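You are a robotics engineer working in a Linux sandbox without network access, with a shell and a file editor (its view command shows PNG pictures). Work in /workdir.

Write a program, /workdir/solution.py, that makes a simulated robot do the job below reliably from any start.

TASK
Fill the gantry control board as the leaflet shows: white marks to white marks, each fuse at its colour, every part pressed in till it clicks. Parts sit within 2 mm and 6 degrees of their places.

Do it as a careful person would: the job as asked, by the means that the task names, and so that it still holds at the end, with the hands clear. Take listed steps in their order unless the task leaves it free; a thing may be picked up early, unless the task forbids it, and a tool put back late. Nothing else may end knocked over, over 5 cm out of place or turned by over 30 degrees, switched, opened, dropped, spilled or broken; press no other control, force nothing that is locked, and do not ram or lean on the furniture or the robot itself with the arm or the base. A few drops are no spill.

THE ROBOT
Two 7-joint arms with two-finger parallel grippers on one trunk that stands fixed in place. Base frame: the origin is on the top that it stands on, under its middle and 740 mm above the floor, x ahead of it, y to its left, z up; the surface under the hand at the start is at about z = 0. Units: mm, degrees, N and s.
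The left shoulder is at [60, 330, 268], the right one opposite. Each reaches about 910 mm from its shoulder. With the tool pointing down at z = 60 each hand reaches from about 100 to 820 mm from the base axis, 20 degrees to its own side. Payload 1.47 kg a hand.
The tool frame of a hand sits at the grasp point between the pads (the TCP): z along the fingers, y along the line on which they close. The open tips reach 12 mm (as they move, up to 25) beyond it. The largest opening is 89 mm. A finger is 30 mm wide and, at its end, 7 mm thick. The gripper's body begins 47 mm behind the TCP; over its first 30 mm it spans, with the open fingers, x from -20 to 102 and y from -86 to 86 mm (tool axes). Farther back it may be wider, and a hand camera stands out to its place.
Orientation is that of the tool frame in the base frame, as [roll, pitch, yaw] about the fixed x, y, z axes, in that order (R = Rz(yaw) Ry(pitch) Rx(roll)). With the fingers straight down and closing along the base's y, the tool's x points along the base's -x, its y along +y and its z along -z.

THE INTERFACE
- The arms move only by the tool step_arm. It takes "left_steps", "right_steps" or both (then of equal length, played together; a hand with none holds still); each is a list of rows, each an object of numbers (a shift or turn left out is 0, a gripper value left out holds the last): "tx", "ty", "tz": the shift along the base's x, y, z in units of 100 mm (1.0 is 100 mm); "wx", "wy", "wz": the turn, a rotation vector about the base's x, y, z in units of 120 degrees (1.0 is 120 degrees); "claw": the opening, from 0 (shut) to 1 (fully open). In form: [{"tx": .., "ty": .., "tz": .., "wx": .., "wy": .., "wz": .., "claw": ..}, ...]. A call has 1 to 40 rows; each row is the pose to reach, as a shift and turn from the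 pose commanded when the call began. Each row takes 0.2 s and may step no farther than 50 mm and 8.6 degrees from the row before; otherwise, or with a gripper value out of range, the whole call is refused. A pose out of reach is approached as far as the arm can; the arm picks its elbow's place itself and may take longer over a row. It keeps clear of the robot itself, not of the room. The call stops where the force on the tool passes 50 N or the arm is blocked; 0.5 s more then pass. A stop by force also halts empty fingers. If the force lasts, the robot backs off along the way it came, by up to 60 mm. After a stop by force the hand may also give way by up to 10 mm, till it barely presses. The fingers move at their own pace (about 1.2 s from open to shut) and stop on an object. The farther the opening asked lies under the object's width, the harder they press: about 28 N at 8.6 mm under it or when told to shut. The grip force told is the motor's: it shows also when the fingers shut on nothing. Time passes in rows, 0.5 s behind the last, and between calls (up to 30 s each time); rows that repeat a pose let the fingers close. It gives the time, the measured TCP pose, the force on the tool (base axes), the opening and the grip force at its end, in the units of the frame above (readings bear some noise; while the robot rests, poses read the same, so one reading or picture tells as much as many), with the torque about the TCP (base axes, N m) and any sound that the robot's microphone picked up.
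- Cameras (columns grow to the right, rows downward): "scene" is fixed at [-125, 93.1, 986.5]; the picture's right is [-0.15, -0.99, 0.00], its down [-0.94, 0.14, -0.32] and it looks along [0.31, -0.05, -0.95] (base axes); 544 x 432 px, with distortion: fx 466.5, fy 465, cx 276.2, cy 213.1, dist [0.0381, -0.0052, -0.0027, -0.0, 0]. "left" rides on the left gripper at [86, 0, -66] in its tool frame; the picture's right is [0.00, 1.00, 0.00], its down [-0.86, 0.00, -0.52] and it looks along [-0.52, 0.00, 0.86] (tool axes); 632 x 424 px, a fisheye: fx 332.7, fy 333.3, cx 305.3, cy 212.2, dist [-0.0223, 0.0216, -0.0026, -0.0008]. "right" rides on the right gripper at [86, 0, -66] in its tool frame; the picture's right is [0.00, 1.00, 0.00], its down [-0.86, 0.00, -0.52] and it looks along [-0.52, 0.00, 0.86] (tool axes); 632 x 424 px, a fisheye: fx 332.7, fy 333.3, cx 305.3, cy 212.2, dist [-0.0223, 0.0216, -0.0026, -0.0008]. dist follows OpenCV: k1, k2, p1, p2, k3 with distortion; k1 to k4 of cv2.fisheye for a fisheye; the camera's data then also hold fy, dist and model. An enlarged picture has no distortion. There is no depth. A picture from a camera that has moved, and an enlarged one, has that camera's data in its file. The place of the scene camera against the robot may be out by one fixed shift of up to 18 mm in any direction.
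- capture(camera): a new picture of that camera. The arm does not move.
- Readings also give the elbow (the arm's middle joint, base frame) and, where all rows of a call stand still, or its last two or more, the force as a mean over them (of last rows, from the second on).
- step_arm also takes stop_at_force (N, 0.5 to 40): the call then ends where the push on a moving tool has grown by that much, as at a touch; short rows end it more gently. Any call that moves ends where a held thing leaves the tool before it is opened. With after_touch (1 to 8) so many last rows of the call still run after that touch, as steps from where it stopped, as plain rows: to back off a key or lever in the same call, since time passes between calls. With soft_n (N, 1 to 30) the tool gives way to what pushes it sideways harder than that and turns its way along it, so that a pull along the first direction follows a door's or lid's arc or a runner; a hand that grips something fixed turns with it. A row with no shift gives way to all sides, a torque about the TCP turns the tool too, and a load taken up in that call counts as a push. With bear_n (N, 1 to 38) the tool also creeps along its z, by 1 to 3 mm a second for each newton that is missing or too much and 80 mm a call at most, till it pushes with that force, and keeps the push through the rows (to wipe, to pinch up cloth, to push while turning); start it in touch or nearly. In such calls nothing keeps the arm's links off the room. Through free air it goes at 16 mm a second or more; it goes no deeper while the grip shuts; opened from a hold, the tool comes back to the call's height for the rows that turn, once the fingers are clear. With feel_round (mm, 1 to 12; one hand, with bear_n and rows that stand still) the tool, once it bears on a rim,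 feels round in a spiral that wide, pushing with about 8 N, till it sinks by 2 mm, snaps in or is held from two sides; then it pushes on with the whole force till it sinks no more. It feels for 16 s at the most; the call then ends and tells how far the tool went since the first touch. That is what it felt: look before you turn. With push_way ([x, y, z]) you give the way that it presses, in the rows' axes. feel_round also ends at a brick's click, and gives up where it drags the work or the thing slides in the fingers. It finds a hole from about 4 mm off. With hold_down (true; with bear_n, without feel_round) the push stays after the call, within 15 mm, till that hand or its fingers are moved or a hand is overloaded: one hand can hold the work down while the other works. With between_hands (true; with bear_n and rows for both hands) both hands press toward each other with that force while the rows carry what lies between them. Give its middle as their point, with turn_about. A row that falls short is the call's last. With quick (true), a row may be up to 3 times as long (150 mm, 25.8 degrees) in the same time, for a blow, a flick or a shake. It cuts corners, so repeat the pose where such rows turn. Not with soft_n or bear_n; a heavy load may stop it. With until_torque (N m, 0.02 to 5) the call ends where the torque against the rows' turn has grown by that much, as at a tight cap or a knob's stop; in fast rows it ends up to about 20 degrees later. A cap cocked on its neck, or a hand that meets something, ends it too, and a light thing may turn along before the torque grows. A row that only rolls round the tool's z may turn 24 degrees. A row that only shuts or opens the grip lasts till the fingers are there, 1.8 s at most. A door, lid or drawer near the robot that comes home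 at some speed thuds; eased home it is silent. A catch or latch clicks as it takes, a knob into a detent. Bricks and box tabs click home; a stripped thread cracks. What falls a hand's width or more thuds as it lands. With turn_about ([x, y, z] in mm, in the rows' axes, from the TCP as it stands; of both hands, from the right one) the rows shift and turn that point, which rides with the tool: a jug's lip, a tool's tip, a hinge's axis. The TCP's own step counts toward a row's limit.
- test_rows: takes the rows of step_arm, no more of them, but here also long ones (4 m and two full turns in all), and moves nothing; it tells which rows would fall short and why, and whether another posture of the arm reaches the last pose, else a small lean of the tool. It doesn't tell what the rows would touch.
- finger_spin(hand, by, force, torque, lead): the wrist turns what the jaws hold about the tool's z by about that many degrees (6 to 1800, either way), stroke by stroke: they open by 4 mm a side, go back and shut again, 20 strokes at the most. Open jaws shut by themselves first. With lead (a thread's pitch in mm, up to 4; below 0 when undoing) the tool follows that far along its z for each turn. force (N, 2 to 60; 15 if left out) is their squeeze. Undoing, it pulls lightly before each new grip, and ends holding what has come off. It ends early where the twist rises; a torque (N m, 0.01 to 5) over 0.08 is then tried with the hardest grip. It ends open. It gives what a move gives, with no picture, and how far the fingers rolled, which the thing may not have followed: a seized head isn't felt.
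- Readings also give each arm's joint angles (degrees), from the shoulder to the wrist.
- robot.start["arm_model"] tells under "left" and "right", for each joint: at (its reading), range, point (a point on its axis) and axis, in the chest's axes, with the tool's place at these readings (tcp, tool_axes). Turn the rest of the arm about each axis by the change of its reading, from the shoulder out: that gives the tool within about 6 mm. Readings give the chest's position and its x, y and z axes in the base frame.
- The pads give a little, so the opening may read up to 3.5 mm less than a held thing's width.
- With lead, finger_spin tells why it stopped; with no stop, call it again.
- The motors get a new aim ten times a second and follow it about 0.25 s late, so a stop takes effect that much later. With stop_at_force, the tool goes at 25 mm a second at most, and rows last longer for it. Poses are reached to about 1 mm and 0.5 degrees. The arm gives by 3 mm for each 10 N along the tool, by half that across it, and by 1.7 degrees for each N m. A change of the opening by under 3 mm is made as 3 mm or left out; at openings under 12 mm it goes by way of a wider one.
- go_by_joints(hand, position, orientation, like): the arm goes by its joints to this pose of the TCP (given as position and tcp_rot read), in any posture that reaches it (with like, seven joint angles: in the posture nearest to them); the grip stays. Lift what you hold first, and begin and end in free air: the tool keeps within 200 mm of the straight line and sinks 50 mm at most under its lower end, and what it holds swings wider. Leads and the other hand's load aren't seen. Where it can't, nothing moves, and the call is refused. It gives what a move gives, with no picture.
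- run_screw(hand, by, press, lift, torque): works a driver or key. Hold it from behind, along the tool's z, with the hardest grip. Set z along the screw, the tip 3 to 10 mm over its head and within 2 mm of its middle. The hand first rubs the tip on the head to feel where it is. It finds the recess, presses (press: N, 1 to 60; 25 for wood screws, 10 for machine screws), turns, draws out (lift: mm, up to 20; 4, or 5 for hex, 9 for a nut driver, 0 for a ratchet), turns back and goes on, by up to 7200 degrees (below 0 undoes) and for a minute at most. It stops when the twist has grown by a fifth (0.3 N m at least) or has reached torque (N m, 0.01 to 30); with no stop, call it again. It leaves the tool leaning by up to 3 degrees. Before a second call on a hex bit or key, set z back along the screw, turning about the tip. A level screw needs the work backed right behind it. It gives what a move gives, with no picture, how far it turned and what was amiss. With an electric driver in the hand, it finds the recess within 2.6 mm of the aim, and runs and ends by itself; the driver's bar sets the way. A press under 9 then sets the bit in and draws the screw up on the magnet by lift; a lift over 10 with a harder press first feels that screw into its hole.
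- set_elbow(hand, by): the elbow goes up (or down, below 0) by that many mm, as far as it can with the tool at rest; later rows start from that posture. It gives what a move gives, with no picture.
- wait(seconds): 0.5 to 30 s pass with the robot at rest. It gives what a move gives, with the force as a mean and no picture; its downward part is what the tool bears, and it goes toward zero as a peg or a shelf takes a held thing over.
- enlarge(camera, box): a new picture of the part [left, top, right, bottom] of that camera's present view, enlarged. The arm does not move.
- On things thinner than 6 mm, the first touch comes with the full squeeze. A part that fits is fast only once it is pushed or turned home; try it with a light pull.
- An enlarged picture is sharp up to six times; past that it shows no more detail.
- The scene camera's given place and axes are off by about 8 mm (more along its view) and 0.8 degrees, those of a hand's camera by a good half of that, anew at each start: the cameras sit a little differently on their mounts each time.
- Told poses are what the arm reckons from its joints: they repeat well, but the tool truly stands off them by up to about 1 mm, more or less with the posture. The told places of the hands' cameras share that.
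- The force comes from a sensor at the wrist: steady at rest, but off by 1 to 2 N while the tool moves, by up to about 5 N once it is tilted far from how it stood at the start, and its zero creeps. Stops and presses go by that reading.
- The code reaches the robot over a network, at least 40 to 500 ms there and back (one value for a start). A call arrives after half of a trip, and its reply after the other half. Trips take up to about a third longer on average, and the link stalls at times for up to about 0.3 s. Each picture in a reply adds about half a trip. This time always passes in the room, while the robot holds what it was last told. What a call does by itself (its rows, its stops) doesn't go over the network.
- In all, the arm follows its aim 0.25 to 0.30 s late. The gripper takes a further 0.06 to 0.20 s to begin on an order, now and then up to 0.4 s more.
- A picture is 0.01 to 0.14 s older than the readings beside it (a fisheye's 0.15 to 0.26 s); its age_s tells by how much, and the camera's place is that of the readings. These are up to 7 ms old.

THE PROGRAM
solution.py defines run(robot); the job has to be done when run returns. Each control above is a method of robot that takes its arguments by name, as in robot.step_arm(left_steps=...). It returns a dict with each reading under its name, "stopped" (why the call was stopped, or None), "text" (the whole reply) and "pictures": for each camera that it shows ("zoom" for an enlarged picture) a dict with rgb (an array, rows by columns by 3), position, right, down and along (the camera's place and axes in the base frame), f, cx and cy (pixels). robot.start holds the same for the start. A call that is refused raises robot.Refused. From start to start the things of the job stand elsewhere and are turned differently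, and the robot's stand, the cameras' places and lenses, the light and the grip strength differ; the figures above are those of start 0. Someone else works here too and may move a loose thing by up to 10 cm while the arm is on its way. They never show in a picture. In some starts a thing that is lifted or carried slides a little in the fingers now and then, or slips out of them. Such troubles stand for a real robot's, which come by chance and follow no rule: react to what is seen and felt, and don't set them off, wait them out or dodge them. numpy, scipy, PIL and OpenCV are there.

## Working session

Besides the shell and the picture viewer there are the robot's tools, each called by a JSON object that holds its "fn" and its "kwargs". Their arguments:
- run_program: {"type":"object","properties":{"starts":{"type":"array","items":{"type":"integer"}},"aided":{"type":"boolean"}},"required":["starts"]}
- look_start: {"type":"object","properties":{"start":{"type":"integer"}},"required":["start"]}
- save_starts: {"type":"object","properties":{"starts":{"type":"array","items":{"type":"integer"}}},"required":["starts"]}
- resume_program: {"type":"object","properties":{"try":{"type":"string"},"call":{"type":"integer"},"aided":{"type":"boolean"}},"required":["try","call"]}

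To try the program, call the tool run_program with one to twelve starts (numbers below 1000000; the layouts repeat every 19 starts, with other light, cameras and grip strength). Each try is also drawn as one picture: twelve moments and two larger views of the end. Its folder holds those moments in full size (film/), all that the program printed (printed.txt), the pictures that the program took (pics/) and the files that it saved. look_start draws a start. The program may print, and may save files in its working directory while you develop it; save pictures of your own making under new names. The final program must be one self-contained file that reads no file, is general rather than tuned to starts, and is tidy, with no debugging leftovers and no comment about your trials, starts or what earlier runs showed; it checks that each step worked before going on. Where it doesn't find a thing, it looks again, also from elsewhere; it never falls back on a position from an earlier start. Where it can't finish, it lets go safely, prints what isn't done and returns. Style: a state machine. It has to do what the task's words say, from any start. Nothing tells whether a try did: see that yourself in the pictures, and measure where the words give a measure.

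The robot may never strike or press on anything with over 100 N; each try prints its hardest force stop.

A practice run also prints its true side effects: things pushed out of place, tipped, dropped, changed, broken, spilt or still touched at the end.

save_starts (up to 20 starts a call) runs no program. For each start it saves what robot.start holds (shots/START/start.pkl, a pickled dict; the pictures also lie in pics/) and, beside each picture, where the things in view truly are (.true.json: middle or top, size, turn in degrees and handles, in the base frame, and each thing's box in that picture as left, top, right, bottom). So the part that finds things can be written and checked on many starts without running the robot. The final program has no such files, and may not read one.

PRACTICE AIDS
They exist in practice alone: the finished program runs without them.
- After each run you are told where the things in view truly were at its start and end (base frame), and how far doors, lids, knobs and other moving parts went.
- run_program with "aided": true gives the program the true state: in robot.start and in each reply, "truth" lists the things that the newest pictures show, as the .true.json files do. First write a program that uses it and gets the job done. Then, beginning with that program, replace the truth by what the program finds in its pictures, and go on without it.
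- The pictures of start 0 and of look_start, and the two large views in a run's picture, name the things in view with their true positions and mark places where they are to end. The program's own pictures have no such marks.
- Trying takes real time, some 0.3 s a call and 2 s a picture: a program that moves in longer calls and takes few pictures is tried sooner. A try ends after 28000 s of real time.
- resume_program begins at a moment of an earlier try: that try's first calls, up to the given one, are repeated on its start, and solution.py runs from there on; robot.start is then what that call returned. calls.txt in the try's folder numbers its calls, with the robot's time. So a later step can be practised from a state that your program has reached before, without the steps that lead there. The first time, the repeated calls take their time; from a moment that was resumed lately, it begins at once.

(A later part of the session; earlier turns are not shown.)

```bash
cd /workdir && cat src/g_bench.py src/i_scout.py
```

```text
# ------------------------------------------------ the table and the way over it

@dataclass(eq=False)
class Part:
    kind: Kind
    pose: np.ndarray
    worth: float = 1.0
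    support: float = 1.0

    @property
    def middle(self):
        return apply(self.pose, self.kind.shape.middle)

    @property
    def boxes(self):
        return posed(self.pose, self.kind.shape.boxes)


@dataclass
class Bench:
    """What is known to be on the table."""
    board: np.ndarray = None
    leaflet: np.ndarray = None
    holder: np.ndarray = None
    loose: list = field(default_factory=list)
    doubtful: list = field(default_factory=list)
    seated: dict = field(default_factory=dict)

    def tall_things(self):
        leaflet = block((380, 900), about(2000), (0, 270)) if self.leaflet is None else posed(self.leaflet, LEAFLET_BOXES)
        return np.vstack([MAST, leaflet] + ([] if self.board is None else [posed(shift(*self.board[:3, 3]), SURROUNDINGS)]))

    def furniture(self):
        """The boxes of the table, the board and the holder."""
        return np.vstack([TABLE] + [posed(pose, own) for pose, own in ((self.board, BOARD_BOXES), (self.holder, HOLDER.boxes))
                                    if pose is not None])

    def floor(self, point):
        """The height of what a thing at this point would lie on."""
        boxes = self.furniture()
        local = ((point - boxes[:, :3])[:, None] @ boxes[:, 6:].reshape(-1, 3, 3))[:, 0]
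        return (boxes[:, 2] + boxes[:, 5])[(np.abs(local) < boxes[:, 3:6])[:, :2].all(1)].max(initial=0.0)

    def off_board(self, point):
        """How far a point lies beside the board."""
        return norm(np.maximum(np.abs(apply(inverse(self.board), point)) - BOARD.high, 0)[:2])

    def grounded(self, part):
        """The part with its lowest point on the floor, if it seems to be near it."""
        hull = apply(part.pose, part.kind.shape.hull)
        lowest = hull[hull[:, 2].argmin()]
        above = min((lowest[2] - floor for floor in (0.0, self.floor(lowest), self.floor(part.middle))), key=abs)
        return replace(part, pose=moved(part.pose, -above * Z)) if abs(above) < 3.5 else part

    def obstacles(self, but=None):
        """The boxes of all that is known, the table's first."""
        parts = [part.boxes for part in (*self.loose, *self.seated.values()) if part is not but]
        return np.vstack([self.furniture(), self.tall_things(), *parts])


def gaps_to(boxes, obstacles, far):
    """The gap between a set of boxes and each obstacle, or far where it is larger."""
    near = (point_gaps(boxes[:, :3], obstacles) - np.linalg.norm(boxes[:, 3:6], axis=1)[:, None]) < far
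    gaps = np.full(len(obstacles), float(far))
    if near.any():
        gaps[near.any(0)] = np.minimum(box_gaps(boxes[near.any(1)], obstacles[near.any(0)]).min(0), far)
    return gaps


def least_gap(boxes, obstacles, far=60.0):
    return gaps_to(boxes, obstacles, far).min()


def ball_gap(first, first_radii, second, second_radii):
    return (np.linalg.norm(first[:, None] - second, axis=2) - first_radii[:, None] - second_radii).min()


def hand_boxes(opening):
    return np.vstack([finger_boxes(opening, opening), palm_boxes(opening)])


OPEN_HAND = hand_boxes(FULL_OPENING)


class Mover:
    """Plans and makes the arms' moves through free air."""

    # An idle arm waits turned a little or far outward, whichever leaves the other one room.
    PARKED = np.array([[-20.0, -30, 0, 130, 0, 80, 0], [-100.0, -30, 0, 130, 0, 80, 0]])
    READY = np.array([30.0, -25, 0, 120, 0, 85, 0])
    AIR = 12.0
    CRUISING_HEIGHT = 60.0

    def __init__(self, rig, bench):
        self.rig, self.bench = rig, bench
        self.held = {hand: None for hand in HANDS}
        self.postures = {}

    def body(self, hand):
        """The boxes of a hand and of what it holds, in the tool's frame."""
        boxes = hand_boxes(self.rig.opening(hand))
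        return boxes if self.held[hand] is None else np.vstack([boxes, self.held[hand].boxes])

    def arm_room(self, hand, joints):
        """How far the links of an arm stay from the table and the tall things on it."""
        arm = self.rig.arms[hand]
        things = np.vstack([self.bench.tall_things(), block((-300, 900), about(2000), (-100, 35))])
        moving = arm.ball_links >= 3
        return (point_gaps(arm.balls(joints)[moving], things).min(1) - arm.radii[moving]).min()

    def own_room(self, hand, joints, body):
        """How far a hand and its forearm stay from that arm's foot and upper arm."""
        arm = self.rig.arms[hand]
        balls, inner, outer = arm.balls(joints), arm.ball_links <= 2, arm.ball_links >= 5
        return min(ball_gap(balls[inner], arm.radii[inner], balls[outer], arm.radii[outer]),
                   (point_gaps(balls[inner], posed(arm.pose(joints), body)).min(1) - arm.radii[inner]).min())

    def room_between(self, hand, joints, body, other_joints, other_body):
        """How far the links of each arm stay from the other arm and its hand."""
        arm, other = self.rig.arms[hand], self.rig.arms[OTHER[hand]]
        balls, other_balls = arm.balls(joints), other.balls(other_joints)
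        return min(ball_gap(balls, arm.radii, other_balls, other.radii),
                   (point_gaps(balls, posed(other.pose(other_joints), other_body)).min(1) - arm.radii).min(),
                   (point_gaps(other_balls, posed(arm.pose(joints), body)).min(1) - other.radii).min())

    def posture(self, hand, pose, body):
        """Joint angles for a pose while the other arm is parked, and a cost for how near
        they come to the joints' limits and the arms to each other; or None."""
        arm, key = self.rig.arms[hand], (hand, *(pose[:3, 3] // 20), *(10 * pose[:3, :3]).round().ravel())
        if key not in self.postures:
            self.postures[key] = arm.solve(pose)
        joints = None if self.postures[key] is None else arm.solve(pose, self.postures[key])
        if joints is None or self.arm_room(hand, joints) < self.AIR / 2:
            return None
        own = self.own_room(hand, joints, body)
        between = max(self.room_between(hand, joints, body, parked, OPEN_HAND) for parked in self.PARKED)
        if own < -10 or between < 2:
            return None
        spare = np.minimum(joints - arm.limits[:, 0], arm.limits[:, 1] - joints)
        cramped = np.maximum(0, 1 - spare / (30, 15, 30, 12, 30, 20, 35))
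        tight = np.maximum(0, [(20 - own) / 10, (25 - between) / 10, min(25 - joints[5], 40) / 20])
        return joints, 3 * cramped @ cramped + tight @ tight

    def way_test(self, hand, start, end):
        """A test of whether the arm can swing between two postures on its way from start to end. It has to
        keep off what is known, and above what else may lie about but for a steep way up and down."""
        arm, other = self.rig.arms[hand], OTHER[hand]
        body, other_body = self.body(hand), self.body(other)
        obstacles = np.vstack([self.bench.obstacles(), posed(self.rig.tool(other), other_body)])
        ends = [posed(arm.pose(joints), body) for joints in (start, end)]

        def room(joints):
            return np.r_[gaps_to(posed(arm.pose(joints), body), obstacles, self.AIR + 2),
                         self.arm_room(hand, joints), self.own_room(hand, joints, body),
                         self.room_between(hand, joints, body, self.rig.joints(other), other_body)]

        def high_enough(joints):
            boxes = posed(arm.pose(joints), body)
            allowed = [box_gaps(at, TABLE)[:, 0] - 10 + 1.2 * np.linalg.norm((boxes - at)[:, :2], axis=1) for at in ends]
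            return (box_gaps(boxes, TABLE)[:, 0] > np.minimum(np.minimum(*allowed), self.CRUISING_HEIGHT)).all()

        def is_free(first, second):
            count = int(np.abs((second - first) * (1, 1, 1, 1, 0.6, 0.6, 0.3)).max() / 2) + 3
            samples = np.linspace(first, second, count)[1:]
            return all((room(joints) > needed).all() and high_enough(joints) for k in (3, 1, 2, 0) for joints in samples[k::4])

        needed = np.minimum(np.minimum(room(start), room(end)) - 1, self.AIR)
        needed[-2:] -= 5
        return is_free

    def stops_near(self, hand, pose, joints):
        """Poses, with their joint angles, that may lead into or out of a pose: above it, behind it and toward the open."""
        arm = self.rig.arms[hand]
        slant = Z + unit((arm.pose(self.READY) - pose)[:3, 3] * (1, 1, 0))
        poses = [moved(pose, way) for way in (50 * Z, 130 * Z, -60 * pose[:3, 2], 40 * slant, 100 * slant)]
        return [stop for stop in ((pose, arm.solve(pose, joints)) for pose in poses) if stop[1] is not None]

    def route(self, hand, pose, joints):
        """The quickest chain of stops, each a pose with its joint angles, that leads to a pose in free air."""
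        arm, start = self.rig.arms[hand], (self.rig.aim[hand], self.rig.joints(hand))
        ready = [np.r_[first, self.READY[1:6], last] for first in (self.READY[0], -30) for last in (start[1][6], joints[6])]
        stops = [start, *self.stops_near(hand, *start), *((arm.pose(at), at) for at in ready),
                 *self.stops_near(hand, pose, joints), (pose, joints)]
        angles = np.array([stop[1] for stop in stops])
        seconds = 1 + np.abs(angles[:, None] - angles).max(2) / 40
        test = self.way_test(hand, start[1], joints)
        is_free = lru_cache(None)(lambda a, b: test(angles[a], angles[b]))
        while True:
            before, chain = dijkstra(seconds, indices=0, return_predecessors=True)[1], [len(stops) - 1]
            while chain[0] > 0:
                chain.insert(0, before[chain[0]])
            if chain[0] < 0:
                raise Trouble(f'the {hand} hand has no free way to {pose[:3, 3].round()}')
            blocked = next((leg for leg in zip(chain, chain[1:]) if not is_free(*leg)), None)
            if blocked is None:
                return [stops[i] for i in chain[1:]]
            seconds[blocked] = np.inf

    def swing(self, hand, pose, joints):
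        """Go one leg by the joints; in halves where it bends far or is refused, and a short piece then straight."""
        arm, now = self.rig.arms[hand], self.rig.joints(hand)
        path = np.array([arm.pose(at)[:3, 3] for at in np.linspace(now, joints, 13)])
        chord = np.linspace(path[0], path[-1], 13)
        if np.linalg.norm(path - chord, axis=1).max() < 150 and path[:, 2].min() > chord[:, 2].min() - 30:
            try:
                return self.rig.swing(hand, pose, joints)
            except Refusal:
                if np.abs(joints - now).max() < 20:
                    if not self.rig.reaches(hand, pose):
                        raise
                    return self.rig.glide(hand, pose)
        self.swing(hand, arm.pose((now + joints) / 2), (now + joints) / 2)
        return self.swing(hand, pose, joints)

    def travel(self, hand, pose, joints):
        """Take a hand to a pose while the other arm stays where it is."""
        for stop in self.route(hand, pose, joints):
            self.swing(hand, *stop)

    def park(self, hand, joints=PARKED[0]):
        now = self.rig.joints(hand)
        joints = np.r_[joints[:6], np.clip(now[6], -60, 60)]
        if np.abs(now - joints).max() > 8:
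            self.travel(hand, self.rig.arms[hand].pose(joints), joints)

    def go(self, hand, pose, joints):
        """Park the other arm out of the way, and take a hand to a pose."""
        other, body = OTHER[hand], self.body(hand)
        parked = max(self.PARKED, key=lambda parked: min(self.room_between(hand, joints, body, parked, OPEN_HAND), 50)
                     - abs(parked[0] - self.rig.joints(other)[0]) / 20)
        if not works(self.park, other, parked):
            self.park(hand)
            self.park(other, parked)
        self.travel(hand, pose, joints)

    def sight_is_free(self, hand, joints, eye, target):
        line = np.linspace(target, eye, 16)[1:-2]
        arms = [(self.rig.arms[hand], joints), (self.rig.arms[OTHER[hand]], self.PARKED[0])]
        things = MAST if self.bench.leaflet is None else self.bench.tall_things()
        return (point_gaps(line, things).min() > 5
                and all(ball_gap(line, np.zeros(len(line)), arm.balls(at), arm.radii) > 10 for arm, at in arms))

    def face(self, hand, target, distance, slants=(0, 15, 30), bearings=range(0, 360, 60), rolls=range(0, 360, 45)):
        """Turn a hand's camera on a point from a distance. It looks down at one of the
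        slants, from one of the bearings; a roll is the heading of the picture's rows."""
        body, now, obstacles = self.body(hand), self.rig.joints(hand), self.bench.obstacles()
        options = []
        for slant in slants:
            if len(options) > 2 and min(option[0] for option in options) < slant / 10:
                break
            for bearing, roll in itertools.product(bearings if slant else (0,), rolls):
                eye = target + distance * unit(Z + np.tan(np.radians(slant)) * level(bearing))
                pose = axes(level(roll), target - eye, eye) @ turn(X, 6) @ inverse(CAMERA_IN_TOOL)
                posture = least_gap(posed(pose, body), obstacles) > self.AIR and self.posture(hand, pose, body)
                if posture and self.own_room(hand, posture[0], body) > 25:
                    joints, strain = posture
                    hidden = not self.sight_is_free(hand, joints, eye, target)
                    options.append((strain + np.abs(joints - now).max() / 200 + slant / 10 + 5 * hidden, pose, joints))
        for _, pose, joints in sorted(options, key=lambda option: option[0])[:3]:
            if works(self.go, hand, pose, joints):
                return
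        raise Trouble(f'the {hand} camera cannot be turned on {target.round()}')


# ------------------------------------------------------------ looking round

class Scout:
    """Takes the cameras round the table and keeps the bench up to date."""

    TILES = [(hand, np.array([x, y, 0.0])) for hand, ys in (('left', (425, 210)), ('right', (-5, -220)))
             for y, way in zip(ys, (1, -1)) for x in (130, 340, 530)[::way]]

    def __init__(self, mover):
        self.mover, self.rig, self.bench = mover, mover.rig, mover.bench
        self.mistaken, self.tours = [], 0

    def look(self, hand, point, radius, but=None):
        """A view that knows what stands in its way."""
        view = self.rig.look(hand, point, radius)
        if self.bench.leaflet is not None:
            view.blockers.append((CARD, self.bench.leaflet @ CARD_IN_LEAFLET))
        view.blockers += [(part.kind.shape, part.pose) for socket, part in self.bench.seated.items() if socket is not but]
        return view

    def tour(self):
        """Views of the whole table: from straight above at first, from a new side each later time."""
        slants, bearings = ((0, 15, 30), range(0, 360, 60)) if not self.tours else (
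            (22, 10), [110 * self.tours + a for a in (-40, 0, 40)])
        self.tours += 1
        views = []
        for hand, spot in self.TILES:
            if works(self.mover.face, hand, spot, 430, slants, bearings, range(0, 360, 90)):
                views.append((hand, self.look(hand, spot, 165)))
        return views

    def calibrate_cameras(self):
        """Find how each camera sits on its hand, by looking at the board from all sides."""
        middle, views = apply(self.bench.board, BOARD.middle), []
        for hand in HANDS[::-1]:
            body, stations = self.mover.body(hand), []
            for bearing in range(0, 360, 72):
                pose = axes(level(bearing), -Z, np.r_[min(middle[0], 235), middle[1], 175] + 20 * level(bearing))
                posture = self.mover.posture(hand, pose, body)
                if posture and posture[1] < 3 and least_gap(posed(pose, body), self.bench.obstacles()) > Mover.AIR:
                    stations.append((pose, posture[0]))
            way = np.sign(self.rig.joints(hand)[6]) or 1
            for pose, joints in sorted(stations, key=lambda station: -way * station[1][6]):
                if works(self.mover.go, hand, pose, joints):
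                    views.append((hand, self.look(hand, middle, 135)))
        self.bench.board, self.rig.correction = calibrate(views, self.bench.board)

    def survey(self):
        """Find the board, the leaflet, the holder and the loose parts."""
        tour, errors = self.tour(), dict(self.rig.correction)
        views = [view for _, view in tour]
        if self.bench.leaflet is None:
            self.bench.board = find_flat(views, COARSE_BOARD)
            if self.bench.board is None:
                raise Trouble('the board is not in sight')
            self.bench.board[2, 3] = 0.0
            self.calibrate_cameras()
            for hand, view in tour:
                view.camera = view.camera @ inverse(errors[hand]) @ self.rig.correction[hand]
        leaflet = find_leaflet(views)
        if leaflet is None and self.bench.leaflet is None:
            raise Trouble('the leaflet is not in sight')
        if leaflet is not None:
            self.bench.leaflet = leaflet
            for view in views:
                view.blockers.append((CARD, leaflet @ CARD_IN_LEAFLET))
        self.bench.holder = find_flat(views, HOLDER)
        self.take_stock(views)

    def chance(self, part):
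        """How far a sighting is to be believed: less on the crowded board, beyond
        the own bench, and where nothing was found before."""
        misleading = self.bench.off_board(part.middle) == 0 or not -370 < part.middle[1] - self.bench.board[1, 3] < 320
        wrong = sum(part.kind is other.kind and norm((part.middle - other.middle)[:2]) < 12 for other in self.mistaken)
        return 0.6 ** (misleading + wrong)

    def take_stock(self, views, near=None):
        """Add the parts that these views show to what is known. Weak sightings, those beyond the
        number still missing and mere spots in the colour of a missing part are kept as doubtful."""
        missing = [socket.kind for socket in SOCKETS if socket not in self.bench.seated]
        seen = [part for view in views for part in find_parts(view, [kind for kind in KINDS if kind in missing], self.bench)]
        known, self.bench.loose, self.bench.doubtful = self.bench.loose, [], []
        for part in seen + known:
            part.worth *= self.chance(part) if part in seen else 0.5 if self.should_show(views, part) else 1.0
        for part in distinct(seen + known):
            if part.kind in missing and (part.worth > LEAST_WORTH or part in known):
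                missing.remove(part.kind)
                self.bench.loose.append(part)
            elif part in seen:
                self.bench.doubtful.append(part)
        for kind in KINDS:
            self.bench.doubtful += self.guesses(views, kind, near) if kind in missing else []

    def guesses(self, views, kind, near):
        """Where a part might lie that has the look of none at rest; the nearer to a point, the likelier."""
        guesses = []
        others = [*self.bench.seated.values(), *self.bench.loose, *(part for part in self.bench.doubtful if part.kind is kind)]
        for spot, strength in (found for view in views for found in spots_of(view, kind, others)):
            guess = Part(kind, about_middle(kind.shape, np.eye(4), np.r_[spot[:2], self.bench.floor(spot) + 0.4 * kind.shape.span]))
            nearness = 1.0 if near is None else np.exp(-norm((spot - near)[:2]) / 100)
            guesses.append(replace(guess, worth=LEAST_WORTH * min(2 * strength, 1.0) * nearness * self.chance(guess) ** 2))
        return [guess for guess in distinct(guesses)[:3] if guess.worth > 0.01]

    @staticmethod
    def should_show(views, part):
        return any(view.shows(apply(part.pose, part.kind.shape.hull), 25).all() for view in views)

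    @staticmethod
    def nearer_hand(point):
        return 'left' if point[1] > 20 else 'right'

    def search_near(self, point):
        """Look over the table round a point."""
        hand = self.nearer_hand(point)
        self.mover.face(hand, point, 380)
        self.take_stock([self.look(hand, point, 150)], point)

    def inspect(self, part):
        """Measure a part from two sides. Gives None where it is not there."""
        hand, middle = self.nearer_hand(part.middle), part.middle
        self.mover.face(hand, middle, 215, (20, 10, 35))
        views = [self.look(hand, middle, 42)]
        first = heading(views[0].eye - middle)
        if works(self.mover.face, hand, middle, 215, (30, 42), [first + a for a in (180, 135, -135, 90, -90)]):
            views.append(self.look(hand, middle, 42))
        return measure(views, part.kind, middle, self.bench)

    def confirmed(self, part, careful):
        """A sighting made sure of and entered as a loose part. Where nothing
        is there, the table round it is searched instead and None is given."""
        plain = not careful and part.worth > 0.45 and part.kind.rests[0] is Z and lean(part.pose[:3, 2]) < 10
        seen, trusted = part if plain else self.inspect(part), part in self.bench.loose
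        (self.bench.loose if trusted else self.bench.doubtful).remove(part)
        if seen:
            self.bench.loose.append(self.bench.grounded(seen))
            return self.bench.loose[-1]
        self.mistaken.append(part)
        if trusted:
            self.search_near(part.middle)
        return None
```

```bash
cd /workdir && cat src/h_finding.py
```

```text
# ---------------------------------------------------------- finding things

LEAST_WORTH, SURE_WORTH = 0.22, 0.36
TONE_AXES = np.array([[0.3, 0.3, 0.3], [0.707, -0.707, 0], [0.408, 0.408, -0.816]], np.float32)


def tones(rgb):
    """Brightness and two colour figures, to which exposure and colour cast only add constants."""
    return np.log(np.asarray(rgb, np.float32) + 10) @ TONE_AXES.T


def tone_of(colour):
    return tones(PALETTE[colour]) - tones(PALETTE['table'])


def shrunk(view, point, half, pixel):
    """The tones of a square round a point, in pixels of this many mm and half of them each
    way, and a mask that is 0 where the view ends or something known stands in front."""
    step, centre = view.scale(point) * pixel, view.project(point)
    grid = centre + step * np.stack(np.meshgrid(*2 * [np.arange(-half, half + 1)]), -1)
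    soft = cv2.GaussianBlur(view.rgb, (0, 0), 0.45 * step) if step > 1.5 else view.rgb
    clear = ((grid >= 0) & (grid <= view.size - 1)).all(2).astype(np.float32)
    for outline in view.outlines_before(point):
        cv2.fillConvexPoly(clear, cv2.convexHull(np.round((outline - centre) / step + half).astype(np.int32)), 0)
    return tones(view.sample(soft, grid)), clear


def table_tone(image):
    """The commonest dull tone of a picture."""
    flat = image.reshape(-1, 3)
    return np.median(flat[np.argsort(np.linalg.norm(flat[:, 1:], axis=1))[:max(len(flat) // 2, 1)]], axis=0)


def correlations(image, clear, drawings, masks):
    """How well each drawing agrees, inside its mask, with each window of an image where that is clear."""
    size = (int(np.sqrt(masks.shape[1])),) * 2
    masks = masks / masks.sum(1, keepdims=True)
    weighted = drawings.transpose(0, 2, 1) * masks[:, None]

    def windows(values):
        return np.lib.stride_tricks.sliding_window_view(values, size, (0, 1)).reshape(-1, masks.shape[1])

    seen, valid = windows(image * clear[..., None]), np.ones_like(masks[:1]) if clear.all() else windows(clear)
    share = valid @ masks.T + 1e-6
    seen_mean = (seen @ masks.T).reshape(-1, 3, len(masks)) / share[:, None]
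    drawn_mean = (valid @ weighted.reshape(-1, masks.shape[1]).T).reshape(len(valid), -1, 3).transpose(0, 2, 1) / share[:, None]
    agreement = seen.reshape(len(seen) // 3, -1) @ weighted.reshape(len(masks), -1).T / share - (seen_mean * drawn_mean).sum(1)
    seen_spread = np.maximum(windows((image ** 2).sum(2) * clear) @ masks.T / share - (seen_mean ** 2).sum(1), 0) + 0.002
    drawn_spread = np.maximum(valid @ ((drawings ** 2).sum(2) * masks).T / share - (drawn_mean ** 2).sum(1), 0) + 1e-4
    scale = np.sqrt(np.sqrt(seen_spread * drawn_spread) * (seen_spread + drawn_spread) / 2)
    return agreement / scale * np.sqrt(np.minimum(share / 0.6, 1))


def likeness(view, shape, poses, slack, detail=16):
    """Compare a view with drawings of a shape at poses that share its middle, each shifted by up to slack
    mm. Gives each pose's best correlation and the pixel where its middle then shows."""
    middle, pixel = apply(poses[0], shape.middle), shape.span / detail
    half, reach, step = int(detail) + 3, int(np.ceil(slack / pixel)), view.scale(middle) * pixel
    size, centre = 2 * half + 1, view.project(middle)
    image, clear = shrunk(view, middle, half + reach, pixel)
    outside = clear > 0
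    outside[2:-2, 2:-2] = False
    rim = image[outside] if outside.any() else image[0]
    table = table_tone(rim)
    ground = np.exp(np.linalg.solve(TONE_AXES, np.median(rim, axis=0) - table + tones(PALETTE['table']))) - 10
    blank = np.tile(np.r_[np.maximum(ground, 0), 0].astype(np.float32), (4 * size, 4 * size, 1))
    drawings, masks = [], []
    for pose in poses:
        shade = 0.7 + 0.3 * np.maximum(shape.face_normals @ pose[2, :3], -0.5)
        values = np.c_[shape.face_colours * shade[:, None], np.ones(len(shade))].tolist()
        pixels = 4 * ((view.project(apply(pose, shape.face_corners)) - centre) / step + half) + 1.5
        canvas = shape.paint(blank.copy(), pixels, apply(inverse(pose), view.eye), values)
        canvas = cv2.GaussianBlur(cv2.resize(canvas, (size, size), interpolation=cv2.INTER_AREA), (3, 3), 0.55)
        drawings.append(tones(canvas[..., :3]).reshape(-1, 3))
        masks.append(np.minimum(cv2.blur(canvas[..., 3], (7, 7)) * 3, 1).ravel())
    scores = correlations(image - table, clear, np.array(drawings), np.array(masks))
    rows, columns = np.divmod(scores.argmax(0), 2 * reach + 1)
    return scores.max(0), centre + step * (np.c_[columns, rows] - reach)


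def about_middle(shape, rotation, middle):
    """The pose with this rotation that puts a shape's middle at a point."""
    return placed(rotation, middle) @ frame(None, -shape.middle)


def tipped(up):
    """A rotation that turns this direction of a shape upward."""
    return inverse(axes(X if abs(up[0]) < 0.9 else -Z, up))


def best_matches(view, shape, rotations, middle, slack, count, detail=16):
    """The poses that look most like what a view shows near a point; seen from above, they keep its height."""
    scores, pixels = likeness(view, shape, [about_middle(shape, r, middle) for r in rotations], slack, detail)
    chosen = []
    for i in np.argsort(-scores):
        if len(chosen) < count and all(gap(rotations[i], rotations[j])[1] > 25 for j in chosen):
            chosen.append(i)
    if lean(view.eye - middle) < 60:
        places = view.at_height(pixels, middle[2])
    else:
        places = view.eye + unit(view.rays(pixels)) * norm(middle - view.eye)
    return [(scores[i], about_middle(shape, rotations[i], places[i])) for i in chosen]


def strength_of(image, colour):
    """How much each pixel's tones look like a colour."""
    chroma, wanted = (image - table_tone(image))[..., 1:], tone_of(colour)[1:]
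    if colour == 'black':
        return -1.3 * image[..., 0] - 2 * np.maximum(np.linalg.norm(chroma, axis=2) - 0.15, 0)
    way = unit(wanted)
    return np.clip((chroma @ way - 1.2 * np.abs(chroma @ (-way[1], way[0]))) / (0.6 * norm(wanted)), 0, 1)


def blobs(view, colours, size, least=0.12):
    """The spots of these colours, about this many mm wide, that a view shows: their
    places a little above the table and their strengths, the strongest first."""
    width = size * view.scale(view.at_height(view.size / 2, 0))
    zoom = min(10.0 / width, 1.0)
    image, width = tones(cv2.resize(view.rgb, None, fx=zoom, fy=zoom, interpolation=cv2.INTER_AREA)), width * zoom
    strength = np.max([strength_of(image, colour) for colour in colours], axis=0).astype(np.float32)
    spot = cv2.GaussianBlur(strength, (0, 0), 0.3 * width) - cv2.GaussianBlur(strength, (0, 0), 0.9 * width)
    rows, columns = np.nonzero((spot == cv2.dilate(spot, np.ones((int(width) | 1,) * 2))) & (spot > least))
    order = np.argsort(-spot[rows, columns])
    pixels = (np.c_[columns, rows][order] + 0.5) * view.size[0] / image.shape[1] - 0.5
    return zip(view.at_height(pixels, 10), spot[rows, columns][order])


def on_level(pose, sink=0.3):
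    """The stiffness for a thing that may only slide and turn on what it stands on."""
    return spring((6, 6, sink), (0.3, 0.3, 8), pose)


def find_flat(views, shape):
    """The pose of a large thing that lies flat on the table, or None."""
    matches, fits = [], []
    for view in views:
        middle = view.at_height(view.size / 2, shape.middle[2])
        turns = [turn(Z, a) for a in range(0, 360, 10)]
        matches += [(*match, view) for match in best_matches(view, shape, turns, middle, 130, 2, shape.span // 9)]
    for _, pose, view in sorted(matches, key=lambda match: -match[0])[:5]:
        turns = [turn(Z, heading(pose[:3, 0]) + a) for a in range(-10, 11, 2)]
        score, pose = best_matches(view, shape, turns, apply(pose, shape.middle), 20, 1, 40)[0]
        fit = fit_edges([view], shape, pose, on_level(pose, 4), (5, 3, 1.5, 1))
        fits.append((fit.support * score * view.shows(apply(pose, shape.points)).mean(), fit.pose))
    worth, pose = max(fits, key=lambda fit: fit[0])
    return pose if worth > 0.1 else None


def find_leaflet(views):
    """The pose of the leaflet, from the long step in brightness along its lower edge; or None."""
    cell, xs, ys = 3.0, np.arange(300, 760, 3.0), np.arange(-520, 720, 3.0)
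    grid = np.stack(np.meshgrid(xs, ys, [0.0], indexing='ij'), -1).reshape(-1, 3)
    total, count = np.zeros((len(xs), len(ys)), np.float32), np.zeros((len(xs), len(ys)), np.float32)
    for view in views:
        image = tones(view.sample(view.smooth, view.project(grid).reshape(len(xs), len(ys), 2)))
        colourful = np.maximum(np.linalg.norm((image - table_tone(image))[..., 1:], axis=2) - 0.25, 0)
        paper = 1.3 * image[..., 0] + 2 * image[..., 2] - 3 * colourful
        seen = cv2.erode(view.shows(grid).reshape(total.shape).astype(np.uint8), np.ones((9, 3)), borderValue=0)
        ahead = np.minimum(np.roll(paper, -1, 0), np.roll(paper, -3, 0))
        total += seen * np.clip(ahead - np.maximum(np.roll(paper, 1, 0), np.roll(paper, 3, 0)), 0, 0.3) / 0.3
        count += seen
    step, yaws, scores = total / np.maximum(count, 1), np.arange(-30, 31), []
    for yaw in yaws:
        kernel = np.zeros((101, 161), np.float32)
        for along in np.arange(-CARD_SIZE[1] / 2 - 24, CARD_SIZE[1] / 2 + 25, cell):
            row, column = np.round(along / cell * level(yaw + 90)[:2]).astype(int) + (50, 80)
            kernel[row, column] += cell / (CARD_SIZE[1] if abs(along) <= CARD_SIZE[1] / 2 else -60)
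        scores.append(cv2.filter2D(step, -1, kernel, borderType=cv2.BORDER_CONSTANT))
    scores, fits = np.array(scores), []
    for _ in range(3):
        yaw, row, column = np.unravel_index(scores.argmax(), scores.shape)
        pose = shift(xs[row], ys[column]) @ turn(Z, yaws[yaw]) @ CARD_IN_LEAFLET
        fit = fit_edges(views, CARD, pose, on_level(pose), (8, 4))
        sides = [edges.match(fit.pose, 3.0)[1][edges.points[:, 0] > 10]
                 for edges in (Edges(view, CARD, fit.pose, 4) for view in views) if len(edges.index)]
        fits.append((scores.max() * np.concatenate([[0], *sides]).mean(), fit.pose @ inverse(CARD_IN_LEAFLET)))
        scores[:, max(row - 12, 0):row + 13] = 0
    worth, pose = max(fits, key=lambda fit: fit[0])
    return pose if worth > 0.15 else None


def judged(views, kind, fit):
    """A fitted part, with how well its colours and edges agree with the views (0 to 1)."""
    alike = np.mean([likeness(view, kind.shape, [fit.pose], 0.1, 22)[0][0] for view in views])
    support = fit.support if len(views) == 1 else np.mean(
        [fit_edges([view], kind.shape, fit.pose, spring(0.5, 0.01), (0.8,)).support for view in views])
    return Part(kind, fit.pose, max(alike, 0) * support, support)


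def part_at_rest(view, kind, pixel, bench, slack=9.0, thorough=False):
    """The part, lying or standing in a usual way, that best explains a view near a pixel."""
    shape, floor, matches = kind.shape, bench.floor(view.at_height(pixel, 12)), []
    rests = [(up, floor - ((shape.hull - shape.middle) @ up).min()) for up in kind.rests]
    if floor >= HOLDER.high[2]:
        rests.append((Z, floor + shape.middle[2]))
    for up, height in rests:
        rotations = [turn(Z, a) @ tipped(up) for a in range(0, 360, 12)]
        matches += best_matches(view, shape, rotations, view.at_height(pixel, height), slack, 2)
    best = sorted(matches, key=lambda match: -match[0])[:10 if thorough else 3]
    fits = []
    for score, pose in best:
        if score > (0.3 if thorough else max(0.42, best[0][0] - 0.08)):
            rotations = [turn(Z, a) @ placed(pose, (0, 0, 0)) for a in range(-9, 10, 3)]
            pose = best_matches(view, shape, rotations, apply(pose, shape.middle), 1.5, 1, 28)[0][1]
            fits.append(fit_edges([view], shape, pose, resting(Part(kind, pose)), (1.4, 0.8, 0.5)))
    return max((judged([view], kind, fit) for fit in fits), key=lambda part: part.worth, default=None)


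def meeting_point(views, pixels):
    """The point that lies nearest to the rays through a pixel of each view."""
    across = [np.eye(3) - np.outer(ray, ray) for ray in (unit(view.rays(pixel)) for view, pixel in zip(views, pixels))]
    return np.linalg.solve(sum(across), sum(matrix @ view.eye for matrix, view in zip(across, views)))


def part_anyhow(views, kind, middle):
    """The part, turned in any way, that best explains two views near a point."""
    shape, fits, tried = kind.shape, [], []
    ups = [level(137.5 * i) * np.sqrt(1 - z * z) + z * Z for i, z in enumerate(np.linspace(-0.98, 0.98, 70))]
    rotations = [turn(Z, a) @ tipped(up) for up in ups if len(kind.turns) == 1 or up[1] > -0.1 for a in range(0, 360, 20)]
    found = [likeness(view, shape, [about_middle(shape, r, middle) for r in rotations], 8, 13) for view in views]
    for i in np.argsort(-sum(scores for scores, _ in found)):
        if len(tried) < 6 and all(gap(rotations[i], other)[1] > 25 for other in tried):
            tried.append(rotations[i])
            pose = about_middle(shape, rotations[i], meeting_point(views, [pixels[i] for _, pixels in found]))
            fits.append(fit_edges(views, shape, pose, spring(4, 15), (2.5, 1.8, 1.2, 0.8, 0.5)))
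    return max((judged(views, kind, fit) for fit in fits), key=lambda part: part.worth)


def stripe_scores(view, pose, rolls):
    """How well the capacitor's sleeve shows its stripe after each of these rolls (in steps
    of 3 degrees): from 2 where it plainly does to -2 where it does not; 0 where that side is hidden."""
    normals = np.array([level(a) for a in range(0, 360, 3)])[:, None]
    points = apply(pose, 9.1 * normals + np.arange(2, 30)[:, None] * Z)
    seen = (unit(view.eye - points) * (normals @ pose[:3, :3].T)).sum(2) > 0.25
    seen &= view.shows(points.reshape(-1, 3)).reshape(seen.shape)
    red, _, blue = np.log(view.sample(view.smooth, view.project(points)) + 10).transpose(2, 0, 1)

    def evidence(values, valid):
        return (np.clip(values, -1, 1) * valid).sum(1) / np.maximum(valid.sum(1), 10)

    pale = evidence(np.minimum((blue - red + 0.25) / 0.1, (blue - 3.8) / 0.3), seen)
    step, both = np.roll(blue, -1, 0) - np.roll(blue, 1, 0), np.roll(seen, -1, 0) & np.roll(seen, 1, 0)
    rising, falling = (evidence((way * step - 0.22) / 0.22, both) for way in (1, -1))
    inside = (np.asarray(rolls)[:, None] + np.arange(STRIPE[0], STRIPE[1] + 1, 3)) // 3 % 120
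    broken = np.maximum(np.maximum(rising, falling), 0)[inside[:, 3:-3]].max(1)
    return pale[inside].mean(1) + (rising[inside[:, 0]] + falling[inside[:, -1]]) / 2 - broken


def rolled(views, part, stiffness, expected=None):
    """A round part turned about its axis as its stripe, or else its pins, show it. A pose
    that it is expected to have settles what the views leave open."""
    rolls = np.arange(-180, 180, 3)
    scores = sum(stripe_scores(view, part.pose, rolls) for view in views)
    if expected is not None:
        scores += 0.6 * np.exp(-(wrap(rolls - heading(part.pose[:3, :3].T @ expected[:3, 0])) / 20) ** 2)
    best = scores.argmax()
    likely = [turn(Z, roll) for roll in rolls[(scores > scores[best] - 0.1) & ((rolls - rolls[best]) % 15 == 0)]]
    fits = [fit_edges(views, part.kind.shape, part.pose @ roll, turned_stiffness(stiffness, roll), (0.9, 0.5)) for roll in likely]
    return judged(views, part.kind, max(fits, key=lambda fit: fit.support))


def measure(views, kind, middle, bench):
    """The part near a point, from close views of it; or None."""
    guesses = [part for part in (part_at_rest(view, kind, view.project(middle), bench, 9, True) for view in views) if part]
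    settled = [judged(views, kind, fit_edges(views, kind.shape, part.pose, resting(part))) for part in guesses]
    best = max(settled, key=lambda part: part.worth, default=Part(kind, about_middle(kind.shape, np.eye(4), middle), 0.0))
    if len(views) > 1:
        askew = [judged(views, kind, fit_edges(views, kind.shape, best.pose, spring(4, 15)))]
        if best.worth < 0.6:
            askew.append(part_anyhow(views, kind, middle))
        best = max([best] + [part for part in askew if part.worth > best.worth + 0.06], key=lambda part: part.worth)
    if kind.round:
        best = rolled(views, best, loose_in_roll(best, spring(1, 2)))
    return best if best.worth > SURE_WORTH else None


def followed(view, part, stiffness, rotations, slack):
    """A part fitted anew near its expected pose, from which it may have turned by one of these rotations."""
    shape, fits = part.kind.shape, []
    matches = best_matches(view, shape, [rotation @ placed(part.pose, (0, 0, 0)) for rotation in rotations], part.middle, slack, 2, 26)
    for pose in [part.pose] + [pose for _, pose in matches]:
        fits.append(fit_edges([view], shape, pose, stiffness, (1.6, 0.9, 0.5)))

    def likelihood(found):
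        astray = (found.middle - part.middle) @ part.pose[:3, :3]
        return found.worth * np.exp(-astray @ stiffness[:3, :3] @ astray / 50)

    best = max((judged([view], part.kind, fit) for fit in fits), key=likelihood)
    return rolled([view], best, stiffness, part.pose) if part.kind.round else best


def in_fingers(view, part, tool, play):
    """A held part fitted anew; play is how far it may have turned unnoticed. It is taken
    to sit as before, unless the view plainly shows that it has slid or turned."""
    shape, ray, closing = part.kind.shape, unit(part.middle - view.eye), tool[:3, 1]

    def stiffness(turning):
        return loose_in_roll(part, spring((1.2, 0.4, 1.2), (0.2, turning, 0.2), inverse(tool) @ part.pose))

    def fitted(pose, turning):
        return judged([view], part.kind, fit_edges([view], shape, pose, stiffness(turning), (1.6, 0.9, 0.5)))

    def slid(angles):
        rotations = [turn(closing, a) @ placed(part.pose, (0, 0, 0)) for a in angles]
        for _, pose in best_matches(view, shape, rotations, part.middle, 8, 2, 26):
            across = np.cross(apply(pose, shape.middle) - view.eye, closing)
            slide = across @ (view.eye - part.middle) / (across @ tool[:3, 2])
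            yield about_middle(shape, pose, part.middle + slide * tool[:3, 2])

    def preferred(old, poses, turning, gain, more_support):
        new = max((fitted(pose, turning) for pose in poses), key=lambda found: found.worth)
        return new if new.worth > gain * old.worth and new.support > old.support + more_support else old

    # Along the line of sight the old place is the surer one.
    best = fitted(part.pose, play)
    best.pose = moved(best.pose, -0.8 * ((best.middle - part.middle) @ ray) * ray)
    best = preferred(best, slid([0]), play, 1.06, -0.01)
    if best.support < 0.72:
        best = preferred(best, [*slid(range(-40, 41, 5)), *(moved(best.pose, d * ray) for d in (-10, -5, 5, 10))], 3, 1.15, 0.08)
    return rolled([view], best, stiffness(play), part.pose) if part.kind.round else best


def loose_in_roll(part, stiffness):
    """The stiffness with a round part left free to turn about its axis."""
    if part.kind.round:
        stiffness[5, :] = stiffness[:, 5] = 0
        stiffness[5, 5] = 1 / 20 ** 2
    return stiffness


def resting(part):
    """The stiffness for a part at rest."""
    return loose_in_roll(part, on_level(part.pose, 0.5))


def spots_of(view, kind, others):
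    """The spots in a view that have the colour of a kind of part and are none of these others."""
    return [(spot, strength) for spot, strength in blobs(view, kind.colours, 1.1 * kind.shape.span)
            if view.shows(spot + 0.7 * kind.shape.span * np.array([X, Y, -X, -Y])).all()
            and all(norm((spot - other.middle)[:2]) > 12 for other in others)]


def find_parts(view, kinds, bench):
    """The parts of these kinds that a view seems to show."""
    parts = [part_at_rest(view, kind, view.project(spot), bench, 0.45 * kind.shape.span)
             for kind in kinds for spot, _ in spots_of(view, kind, bench.seated.values())[:18]]
    return [part for part in parts if part and part.worth > LEAST_WORTH]


def distinct(parts):
    """Of sightings that overlap, only the best."""
    kept = []
    for part in sorted(parts, key=lambda part: -part.worth):
        if all(norm((part.middle - other.middle)[:2]) > 0.42 * (part.kind.shape.span + other.kind.shape.span) for other in kept):
            kept.append(part)
    return kept


def sight_board(view, board, rough):
    """A fit of the board in one view; a rough guess of its pose may be some centimetres off."""
    if not rough:
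        return fit_edges([view], BOARD, board, spring(2, 0.5), (1.5, 0.8, 0.5))
    turns, middle = [turn(Z, heading(board[:3, 0]) + a) for a in (-2, 0, 2)], apply(board, BOARD.middle)
    guesses = [best_matches(view, COARSE_BOARD, turns, middle + dz * Z, 22, 1, 44)[0] for dz in (-9, 0, 9)]
    return fit_edges([view], BOARD, max(guesses, key=lambda guess: guess[0])[1], spring(6, 0.7), (4, 2.5, 1.5, 0.8, 0.5))


def calibrate(views, board):
    """The board's pose and each camera's error on its mount, from views of the board (with their
    hands) whose cameras stand as told. Each arm may also misjudge its own place a little."""
    def unpack(values):
        return shift(*values[:2]) @ turn(Z, values[2]), dict(zip(HANDS, values[3:].reshape(2, 9)))

    def misfits(values):
        pose, errors = unpack(values)
        apart = [untwist(inverse(moved(told, errors[hand][6:]) @ twist(errors[hand]) @ seen) @ pose)
                 for hand, told, seen in sights]
        return np.r_[(np.array(apart) / np.repeat((0.25, 0.12), 3)).ravel(),
                     values[3:] / np.tile((5, 5, 9, 0.5, 0.5, 0.5, 0.7, 0.7, 0.1), 2)]

    cameras, values = [view.camera for _, view in views], np.r_[board[:2, 3], heading(board[:3, 0]), np.zeros(18)]
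    for rough in (True, False, False):
        (board, errors), sights = unpack(values), []
        for (hand, view), told in zip(views, cameras):
            view.camera = moved(told, errors[hand][6:]) @ twist(errors[hand])
            fit = sight_board(view, board, rough)
            if fit.support > 0.35:
                sights.append((hand, told, inverse(view.camera) @ fit.pose))
        if any(sum(sight[0] == hand for sight in sights) < 2 for hand in HANDS):
            raise Trouble('the cameras do not see the board well')
        values = least_squares(misfits, values, loss='soft_l1').x
    board, errors = unpack(values)
    return board, {hand: twist(errors[hand]) for hand in HANDS}
```

```bash
cd /workdir && cat src/j_grasp.py
```

```text
# ------------------------------------------------------------------ grasps

STANDOFF = 26.0
LEAST_CONTACT, LEAST_SEATING_CONTACT = 11.0, 30.0
MOST_SEATING_LEAN = 27.0
# The room round a part as a grasp is tried: how much wider than the part the fingers
# open, how far they stay from other things, and what that costs.
ROOMS = ((13.0, 3.0, 0.0), (9.0, 2.0, 0.7), (6.0, 0.8, 2.0))


@dataclass(eq=False)
class Grasp:
    """A hold with the tool's pose and the held face's points, both in the part's frame."""
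    hold: Hold
    tool: np.ndarray
    face: np.ndarray
    cost: float
    opening: float = 0.0

    def contact(self):
        """The area on which a pad bears."""
        x, _, z = apply(inverse(self.tool), self.face).T
        beyond = np.maximum(np.c_[np.abs(x) - PAD_HALF_WIDTH, z - tip_reach(self.hold.width)] + 3, 0)
        return self.hold.area * (np.linalg.norm(beyond, axis=1) < 3).mean()

    def squared(self, kind):
        """The grasp with the pads flat on the held faces and those midway between them."""
        closing = self.tool[:3, 1]
        across = unit(closing * ((1, 1, 0) if kind.round else np.eye(3)[self.hold.axis]))
        position = self.tool[:3, 3] + across * (across @ (self.hold.middle - self.tool[:3, 3]))
        along = unit(np.cross(self.tool[:3, 0], across))
        face = apply(turn(Z, heading(across) - 90), self.hold.points) if kind.round else self.face
        return replace(self, tool=axes(np.cross(across, along), along, position), face=face)

    def boxes(self, opening=None):
        """The room that the hand takes as it opens and shuts, in the tool's frame."""
        opening = opening or self.opening
        return np.vstack([finger_boxes(self.hold.width, opening), palm_boxes(opening)])


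def approaches(kind, way, tilts, slides):
    """Grasps with the fingers pointing about this way (in the part's frame) and their
    tips just level with the held faces; the plainest first."""
    grasps = []
    for hold in kind.holds:
        rolls = (0,) if not kind.round else range(0, 180, 15) if abs(way[2]) > 0.9 else (heading(way),)
        for roll, side, tilt in itertools.product(rolls, (1, -1), tilts):
            across, face = side * turn(Z, roll)[:3, hold.axis], apply(turn(Z, roll), hold.points)
            along = apply(turn(across, tilt), unit(way - (way @ across) * across))
            if along @ way > 0.55:
                tool = axes(np.cross(across, along), along, hold.middle)
                side_reach, _, top = apply(inverse(tool), face).min(0) / 0.92
                cost = (np.degrees(np.arccos(min(along @ way, 1))) / 22) ** 2 + 1.5 * hold.spare
                grasps += [Grasp(hold, tool @ shift(slide, 0, top - tip_reach(hold.width)), face, cost + abs(slide) / 15)
                           for slide in slides if abs(slide) + side_reach < PAD_HALF_WIDTH - 2]
    return sorted(grasps, key=lambda grasp: grasp.cost)


def sunk(kind, grasp, opening, obstacles, clearance):
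    """An approach taken as deep as the obstacles (in the part's frame) let it go, or None."""
    hand, fingers = grasp.boxes(opening), finger_boxes(grasp.hold.width + 1, opening)

    def free(depth):
        tool = grasp.tool @ shift(z=depth)
        return (least_gap(posed(tool, hand), obstacles, 5) > clearance
                and (kind.round or box_gaps(posed(tool, fingers), kind.shape.boxes).min() > 0.4))

    extent = np.ptp(apply(inverse(grasp.tool), grasp.face)[:, 2]) / 0.92
    depth = wanted = deepest = min(kind.grip_depth, extent + (4 if kind.round else 2))
    if not free(wanted):
        depth = 2.0
        if not free(depth):
            return None
        for _ in range(5):
            middle = (depth + deepest) / 2
            depth, deepest = (middle, deepest) if free(middle) else (depth, middle)
    grasp = Grasp(grasp.hold, grasp.tool @ shift(z=depth), grasp.face, grasp.cost, opening)
    if grasp.contact() < LEAST_CONTACT:
        return None
    grasp.cost += 30 / grasp.contact() + 4 * (1 - depth / wanted) ** 2
    return grasp


def widened(boxes, margin):
    """The boxes, grown sideways but not upward."""
    boxes = boxes.copy()
    boxes[:, 3:6] += margin * np.sqrt(np.maximum(1 - boxes[:, 12:15] ** 2, 0))
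    return boxes


@dataclass(eq=False)
class Move:
    """A hand's pose with the joint angles for it, and the cost of the way that it belongs to."""
    cost: float
    hand: str
    pose: np.ndarray
    joints: np.ndarray
    grasp: Grasp = None


def cheapest(moves):
    return min((move for move in moves if move), key=lambda move: move.cost, default=None)


class Planner:
    """Chooses how a part gets from where it lies into its socket."""

    PASSING, SETTING_DOWN = 2.5, 9.0

    def __init__(self, mover):
        self.mover, self.rig, self.bench = mover, mover.rig, mover.bench
        self.barred = []

    def bar(self, hand, pose):
        """Remember a pose that turned out not to work."""
        self.barred.append((hand, pose))

    def move(self, hand, pose, grasp=None):
        """The move to a pose while the other arm is parked, or None."""
        if any(hand == other and (np.array(gap(pose, barred)) < (5, 9)).all() for other, barred in self.barred):
            return None
        posture = self.mover.posture(hand, pose, hand_boxes(grasp.opening if grasp else 0))
        stretch = max(0, norm((pose[:3, 3] - self.rig.arms[hand].foot)[:2]) - 420) / 400
        return posture and Move(posture[1] + stretch, hand, pose, posture[0], grasp)

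    def seating(self, hand, grasp, socket, obstacles):
        """The move that seats a part which is held like this, or None."""
        tilt, moves = lean(-grasp.tool[:3, 2]), []
        if tilt > MOST_SEATING_LEAN or grasp.hold.spare or grasp.contact() < LEAST_SEATING_CONTACT:
            return None
        for half_turn in socket.kind.turns:
            pose = self.bench.board @ socket.seat @ turn(Z, half_turn) @ grasp.tool
            if least_gap(posed(pose, grasp.boxes(grasp.hold.width + 7)), obstacles, 5) > 0.3:
                moves.append(self.move(hand, pose, grasp))
        move = cheapest(moves)
        if move:
            stripe_hidden = socket.kind.round * (np.degrees(np.arccos(np.clip(-grasp.tool[1, 0], -1, 1))) / 35) ** 2
            move.cost += (tilt / 15) ** 2 + (45 / grasp.contact()) ** 2 + stripe_hidden
        return move

    def takings(self, giver, given, socket, obstacles):
        """The grasps with which the other hand could take a part over and seat it; the best first."""
        kind, grasps = socket.kind, []
        giving = np.vstack([posed(given.tool @ shift(z=-back), given.boxes(given.hold.width + 9)) for back in (0, STANDOFF)])
        for grasp in approaches(kind, -Z, (0, -12, 12), (0, -6, 6)):
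            if grasps and grasp.cost > min(found.cost for found in grasps) + 0.5:
                break
            grasp = not grasp.hold.spare and sunk(kind, grasp, grasp.hold.width + 11, giving, 2.5)
            if grasp and least_gap(posed(grasp.tool @ shift(z=-STANDOFF), grasp.boxes()), giving, 9) > 6:
                seating = self.seating(OTHER[giver], grasp, socket, obstacles)
                if seating:
                    grasp.cost += seating.cost
                    grasps.append(grasp)
        return sorted(grasps, key=lambda grasp: grasp.cost)

    def onward_cost(self, hand, grasp, socket, obstacles):
        """What it takes to get a part that is held like this into its socket."""
        seating = self.seating(hand, grasp, socket, obstacles)
        if seating:
            return min(seating.cost, self.SETTING_DOWN)
        takings = lean(-grasp.tool[:3, 2]) > 40 and self.takings(hand, grasp, socket, obstacles)
        return min(self.PASSING + takings[0].cost, self.SETTING_DOWN) if takings else self.SETTING_DOWN

    def picking(self, part, socket):
        """The best move to take a loose part, or None."""
        obstacles, best = self.bench.obstacles(part), None
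        near = obstacles[point_gaps(part.middle[None], obstacles)[0] < 200]
        around = [posed(inverse(part.pose), widened(near, margin)) for _, margin, _ in ROOMS]
        least_onward = self.PASSING + 0.5 if lean(part.pose[:3, 2]) > 75 else 0.0
        for approach in approaches(part.kind, -part.pose[2, :3], (0, -12, 12, -24, 24, -36, 36, -48, 48),
                                   (0, -6, 6, -12, 12, -17.5, 17.5, -22, 22)):
            if best and approach.cost + least_onward > best.cost - 0.5:
                break
            grasps = []
            for (wider, _, cost), boxes in zip(ROOMS, around):
                if not grasps or grasps[-1].cost > approach.cost + cost + 1.5:
                    grasp = sunk(part.kind, approach, approach.hold.width + wider, boxes, 0.4)
                    if grasp:
                        grasp.cost += cost
                        grasps.append(grasp)
            grasp = cheapest(grasps)
            for hand in HANDS if grasp else ():
                move = self.move(hand, part.pose @ grasp.tool, grasp)
                if move and not (best and move.cost + grasp.cost + least_onward > best.cost):
                    move.cost += grasp.cost + self.onward_cost(hand, grasp, socket, obstacles)
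                    best = cheapest([best, move])
        return best

    def meeting(self, giver, given, taken):
        """The giver's and the taker's moves for passing a part from one grasp to the other, or None."""
        taker, obstacles, options = OTHER[giver], self.bench.obstacles(), []
        inward, to_giver = {hand: -SIDE[hand] * Y for hand in HANDS}, inverse(taken.tool) @ given.tool
        for tilt, swivel, roll in itertools.product(range(0, 91, 15), (0, -25, 25), range(0, 360, 15)):
            taking = turn(Z, swivel) @ turn(np.cross(inward[taker], Z), tilt) @ axes(level(roll), -Z)
            ways = {taker: taking[:3, 2], giver: (taking @ to_giver)[:3, 2]}
            if ways[giver][2] < 0.2 and (tilt or not swivel):
                options.append((sum(norm(ways[hand] - unit(inward[hand] - Z + 0.2 * X)) ** 2 for hand in HANDS), taking))
        places = [np.array([x, y, z]) for x, z in ((290, 105), (290, 150), (260, 210)) for y in (0, -60, -120)]
        risks = [place[2] / 100 + abs(place[1]) / 150 + max(0, 1.5 - self.bench.off_board(place) / 40) for place in places]
        best = None
        for count, (cost, taking) in enumerate(sorted(options, key=lambda option: option[0])):
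            for risk, place in sorted(zip(risks, places), key=lambda option: option[0]):
                if best and (2 * cost + risk > best[0] - 0.5 or count > 40):
                    break
                poses = {taker: placed(taking, place), giver: placed(taking, place) @ to_giver}
                bodies = {taker: taken.boxes(), giver: given.boxes(given.hold.width + 9)}
                if all(least_gap(posed(poses[hand], bodies[hand]), obstacles) > Mover.AIR + 3 for hand in HANDS):
                    moves = [self.move(giver, poses[giver], given), self.move(taker, poses[taker], taken)]
                    if all(moves) and self.mover.room_between(
                            giver, moves[0].joints, bodies[giver], moves[1].joints, bodies[taker]) > Mover.AIR:
                        total = 2 * cost + risk + sum(move.cost for move in moves)
                        best = min(best or (np.inf,), (total, *moves), key=lambda option: option[0])
        return best and best[1:]

    def setting_down(self, hand, kind, grasp):
        """The move that lays a held part on a free spot of the table, or None."""
        obstacles, rests, moves = self.bench.obstacles(), [], []
        ups = [unit(-grasp.tool[:3, 2] * (1, 1, 0) + 1e-6 * X)] if kind.round else [X, -X, Y, -Y, Z, -Z]
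        for up in ups + [-grasp.tool[:3, 2]]:
            tilt, bottom = lean(-(tipped(up) @ grasp.tool)[:3, 2]), (kind.shape.hull @ up).min()
            hand_low = box_gaps(posed(shift(z=300) @ tipped(up) @ grasp.tool, grasp.boxes()), TABLE).min() - 300
            steady = kind.round or any(abs(up @ rest) > 0.99 for rest in kind.rests)
            rests.append(((tilt / 25) ** 2 + max(0, bottom - hand_low) + 3 * (not steady), shift(z=-min(bottom, hand_low)) @ tipped(up)))
        rest = min(rests, key=lambda option: option[0])[1]
        spots = np.array([(x, y, 40.0) for x in range(170, 460, 20) for y in range(-240, 420, 20)])
        room = point_gaps(spots * (1, 1, 0), obstacles[1:]).min(1)
        from_foot = np.min([np.linalg.norm(spots - arm.foot, axis=1) for arm in self.rig.arms.values()], axis=0)
        cost = ((np.maximum(0, 70 - room) / 15) ** 2 + (np.maximum(0, 260 - from_foot) / 50) ** 2
                + np.linalg.norm(spots[:, :2] - (310, 60 * SIDE[hand] + 30), axis=1) / 120)
        for i in np.argsort(cost)[:30:3]:
            for yaw in range(-180, 180, 30):
                pose = shift(*spots[i, :2]) @ turn(Z, yaw) @ rest @ grasp.tool
                move = least_gap(posed(pose, grasp.boxes()), obstacles[1:]) > 8 and self.move(hand, pose, grasp)
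                if move:
                    move.cost += cost[i] + abs(yaw) / 120
                    moves.append(move)
            if len(moves) > 12:
                break
        return cheapest(moves)

    def pressing(self, socket):
        """The move that sets the shut fingertips on a seated part, or None."""
        top = apply(self.bench.board @ socket.seat, (*socket.kind.holds[0].middle[:2], socket.kind.shape.high[2]))
        poses = [axes(level(yaw), -Z, top + tip_reach(0) * Z) for yaw in range(0, 360, 90)]
        obstacles = self.bench.obstacles(self.bench.seated[socket])
        return cheapest(self.move(hand, pose) for hand in HANDS for pose in poses
                        if least_gap(posed(pose, hand_boxes(0)), obstacles) > 2)
```

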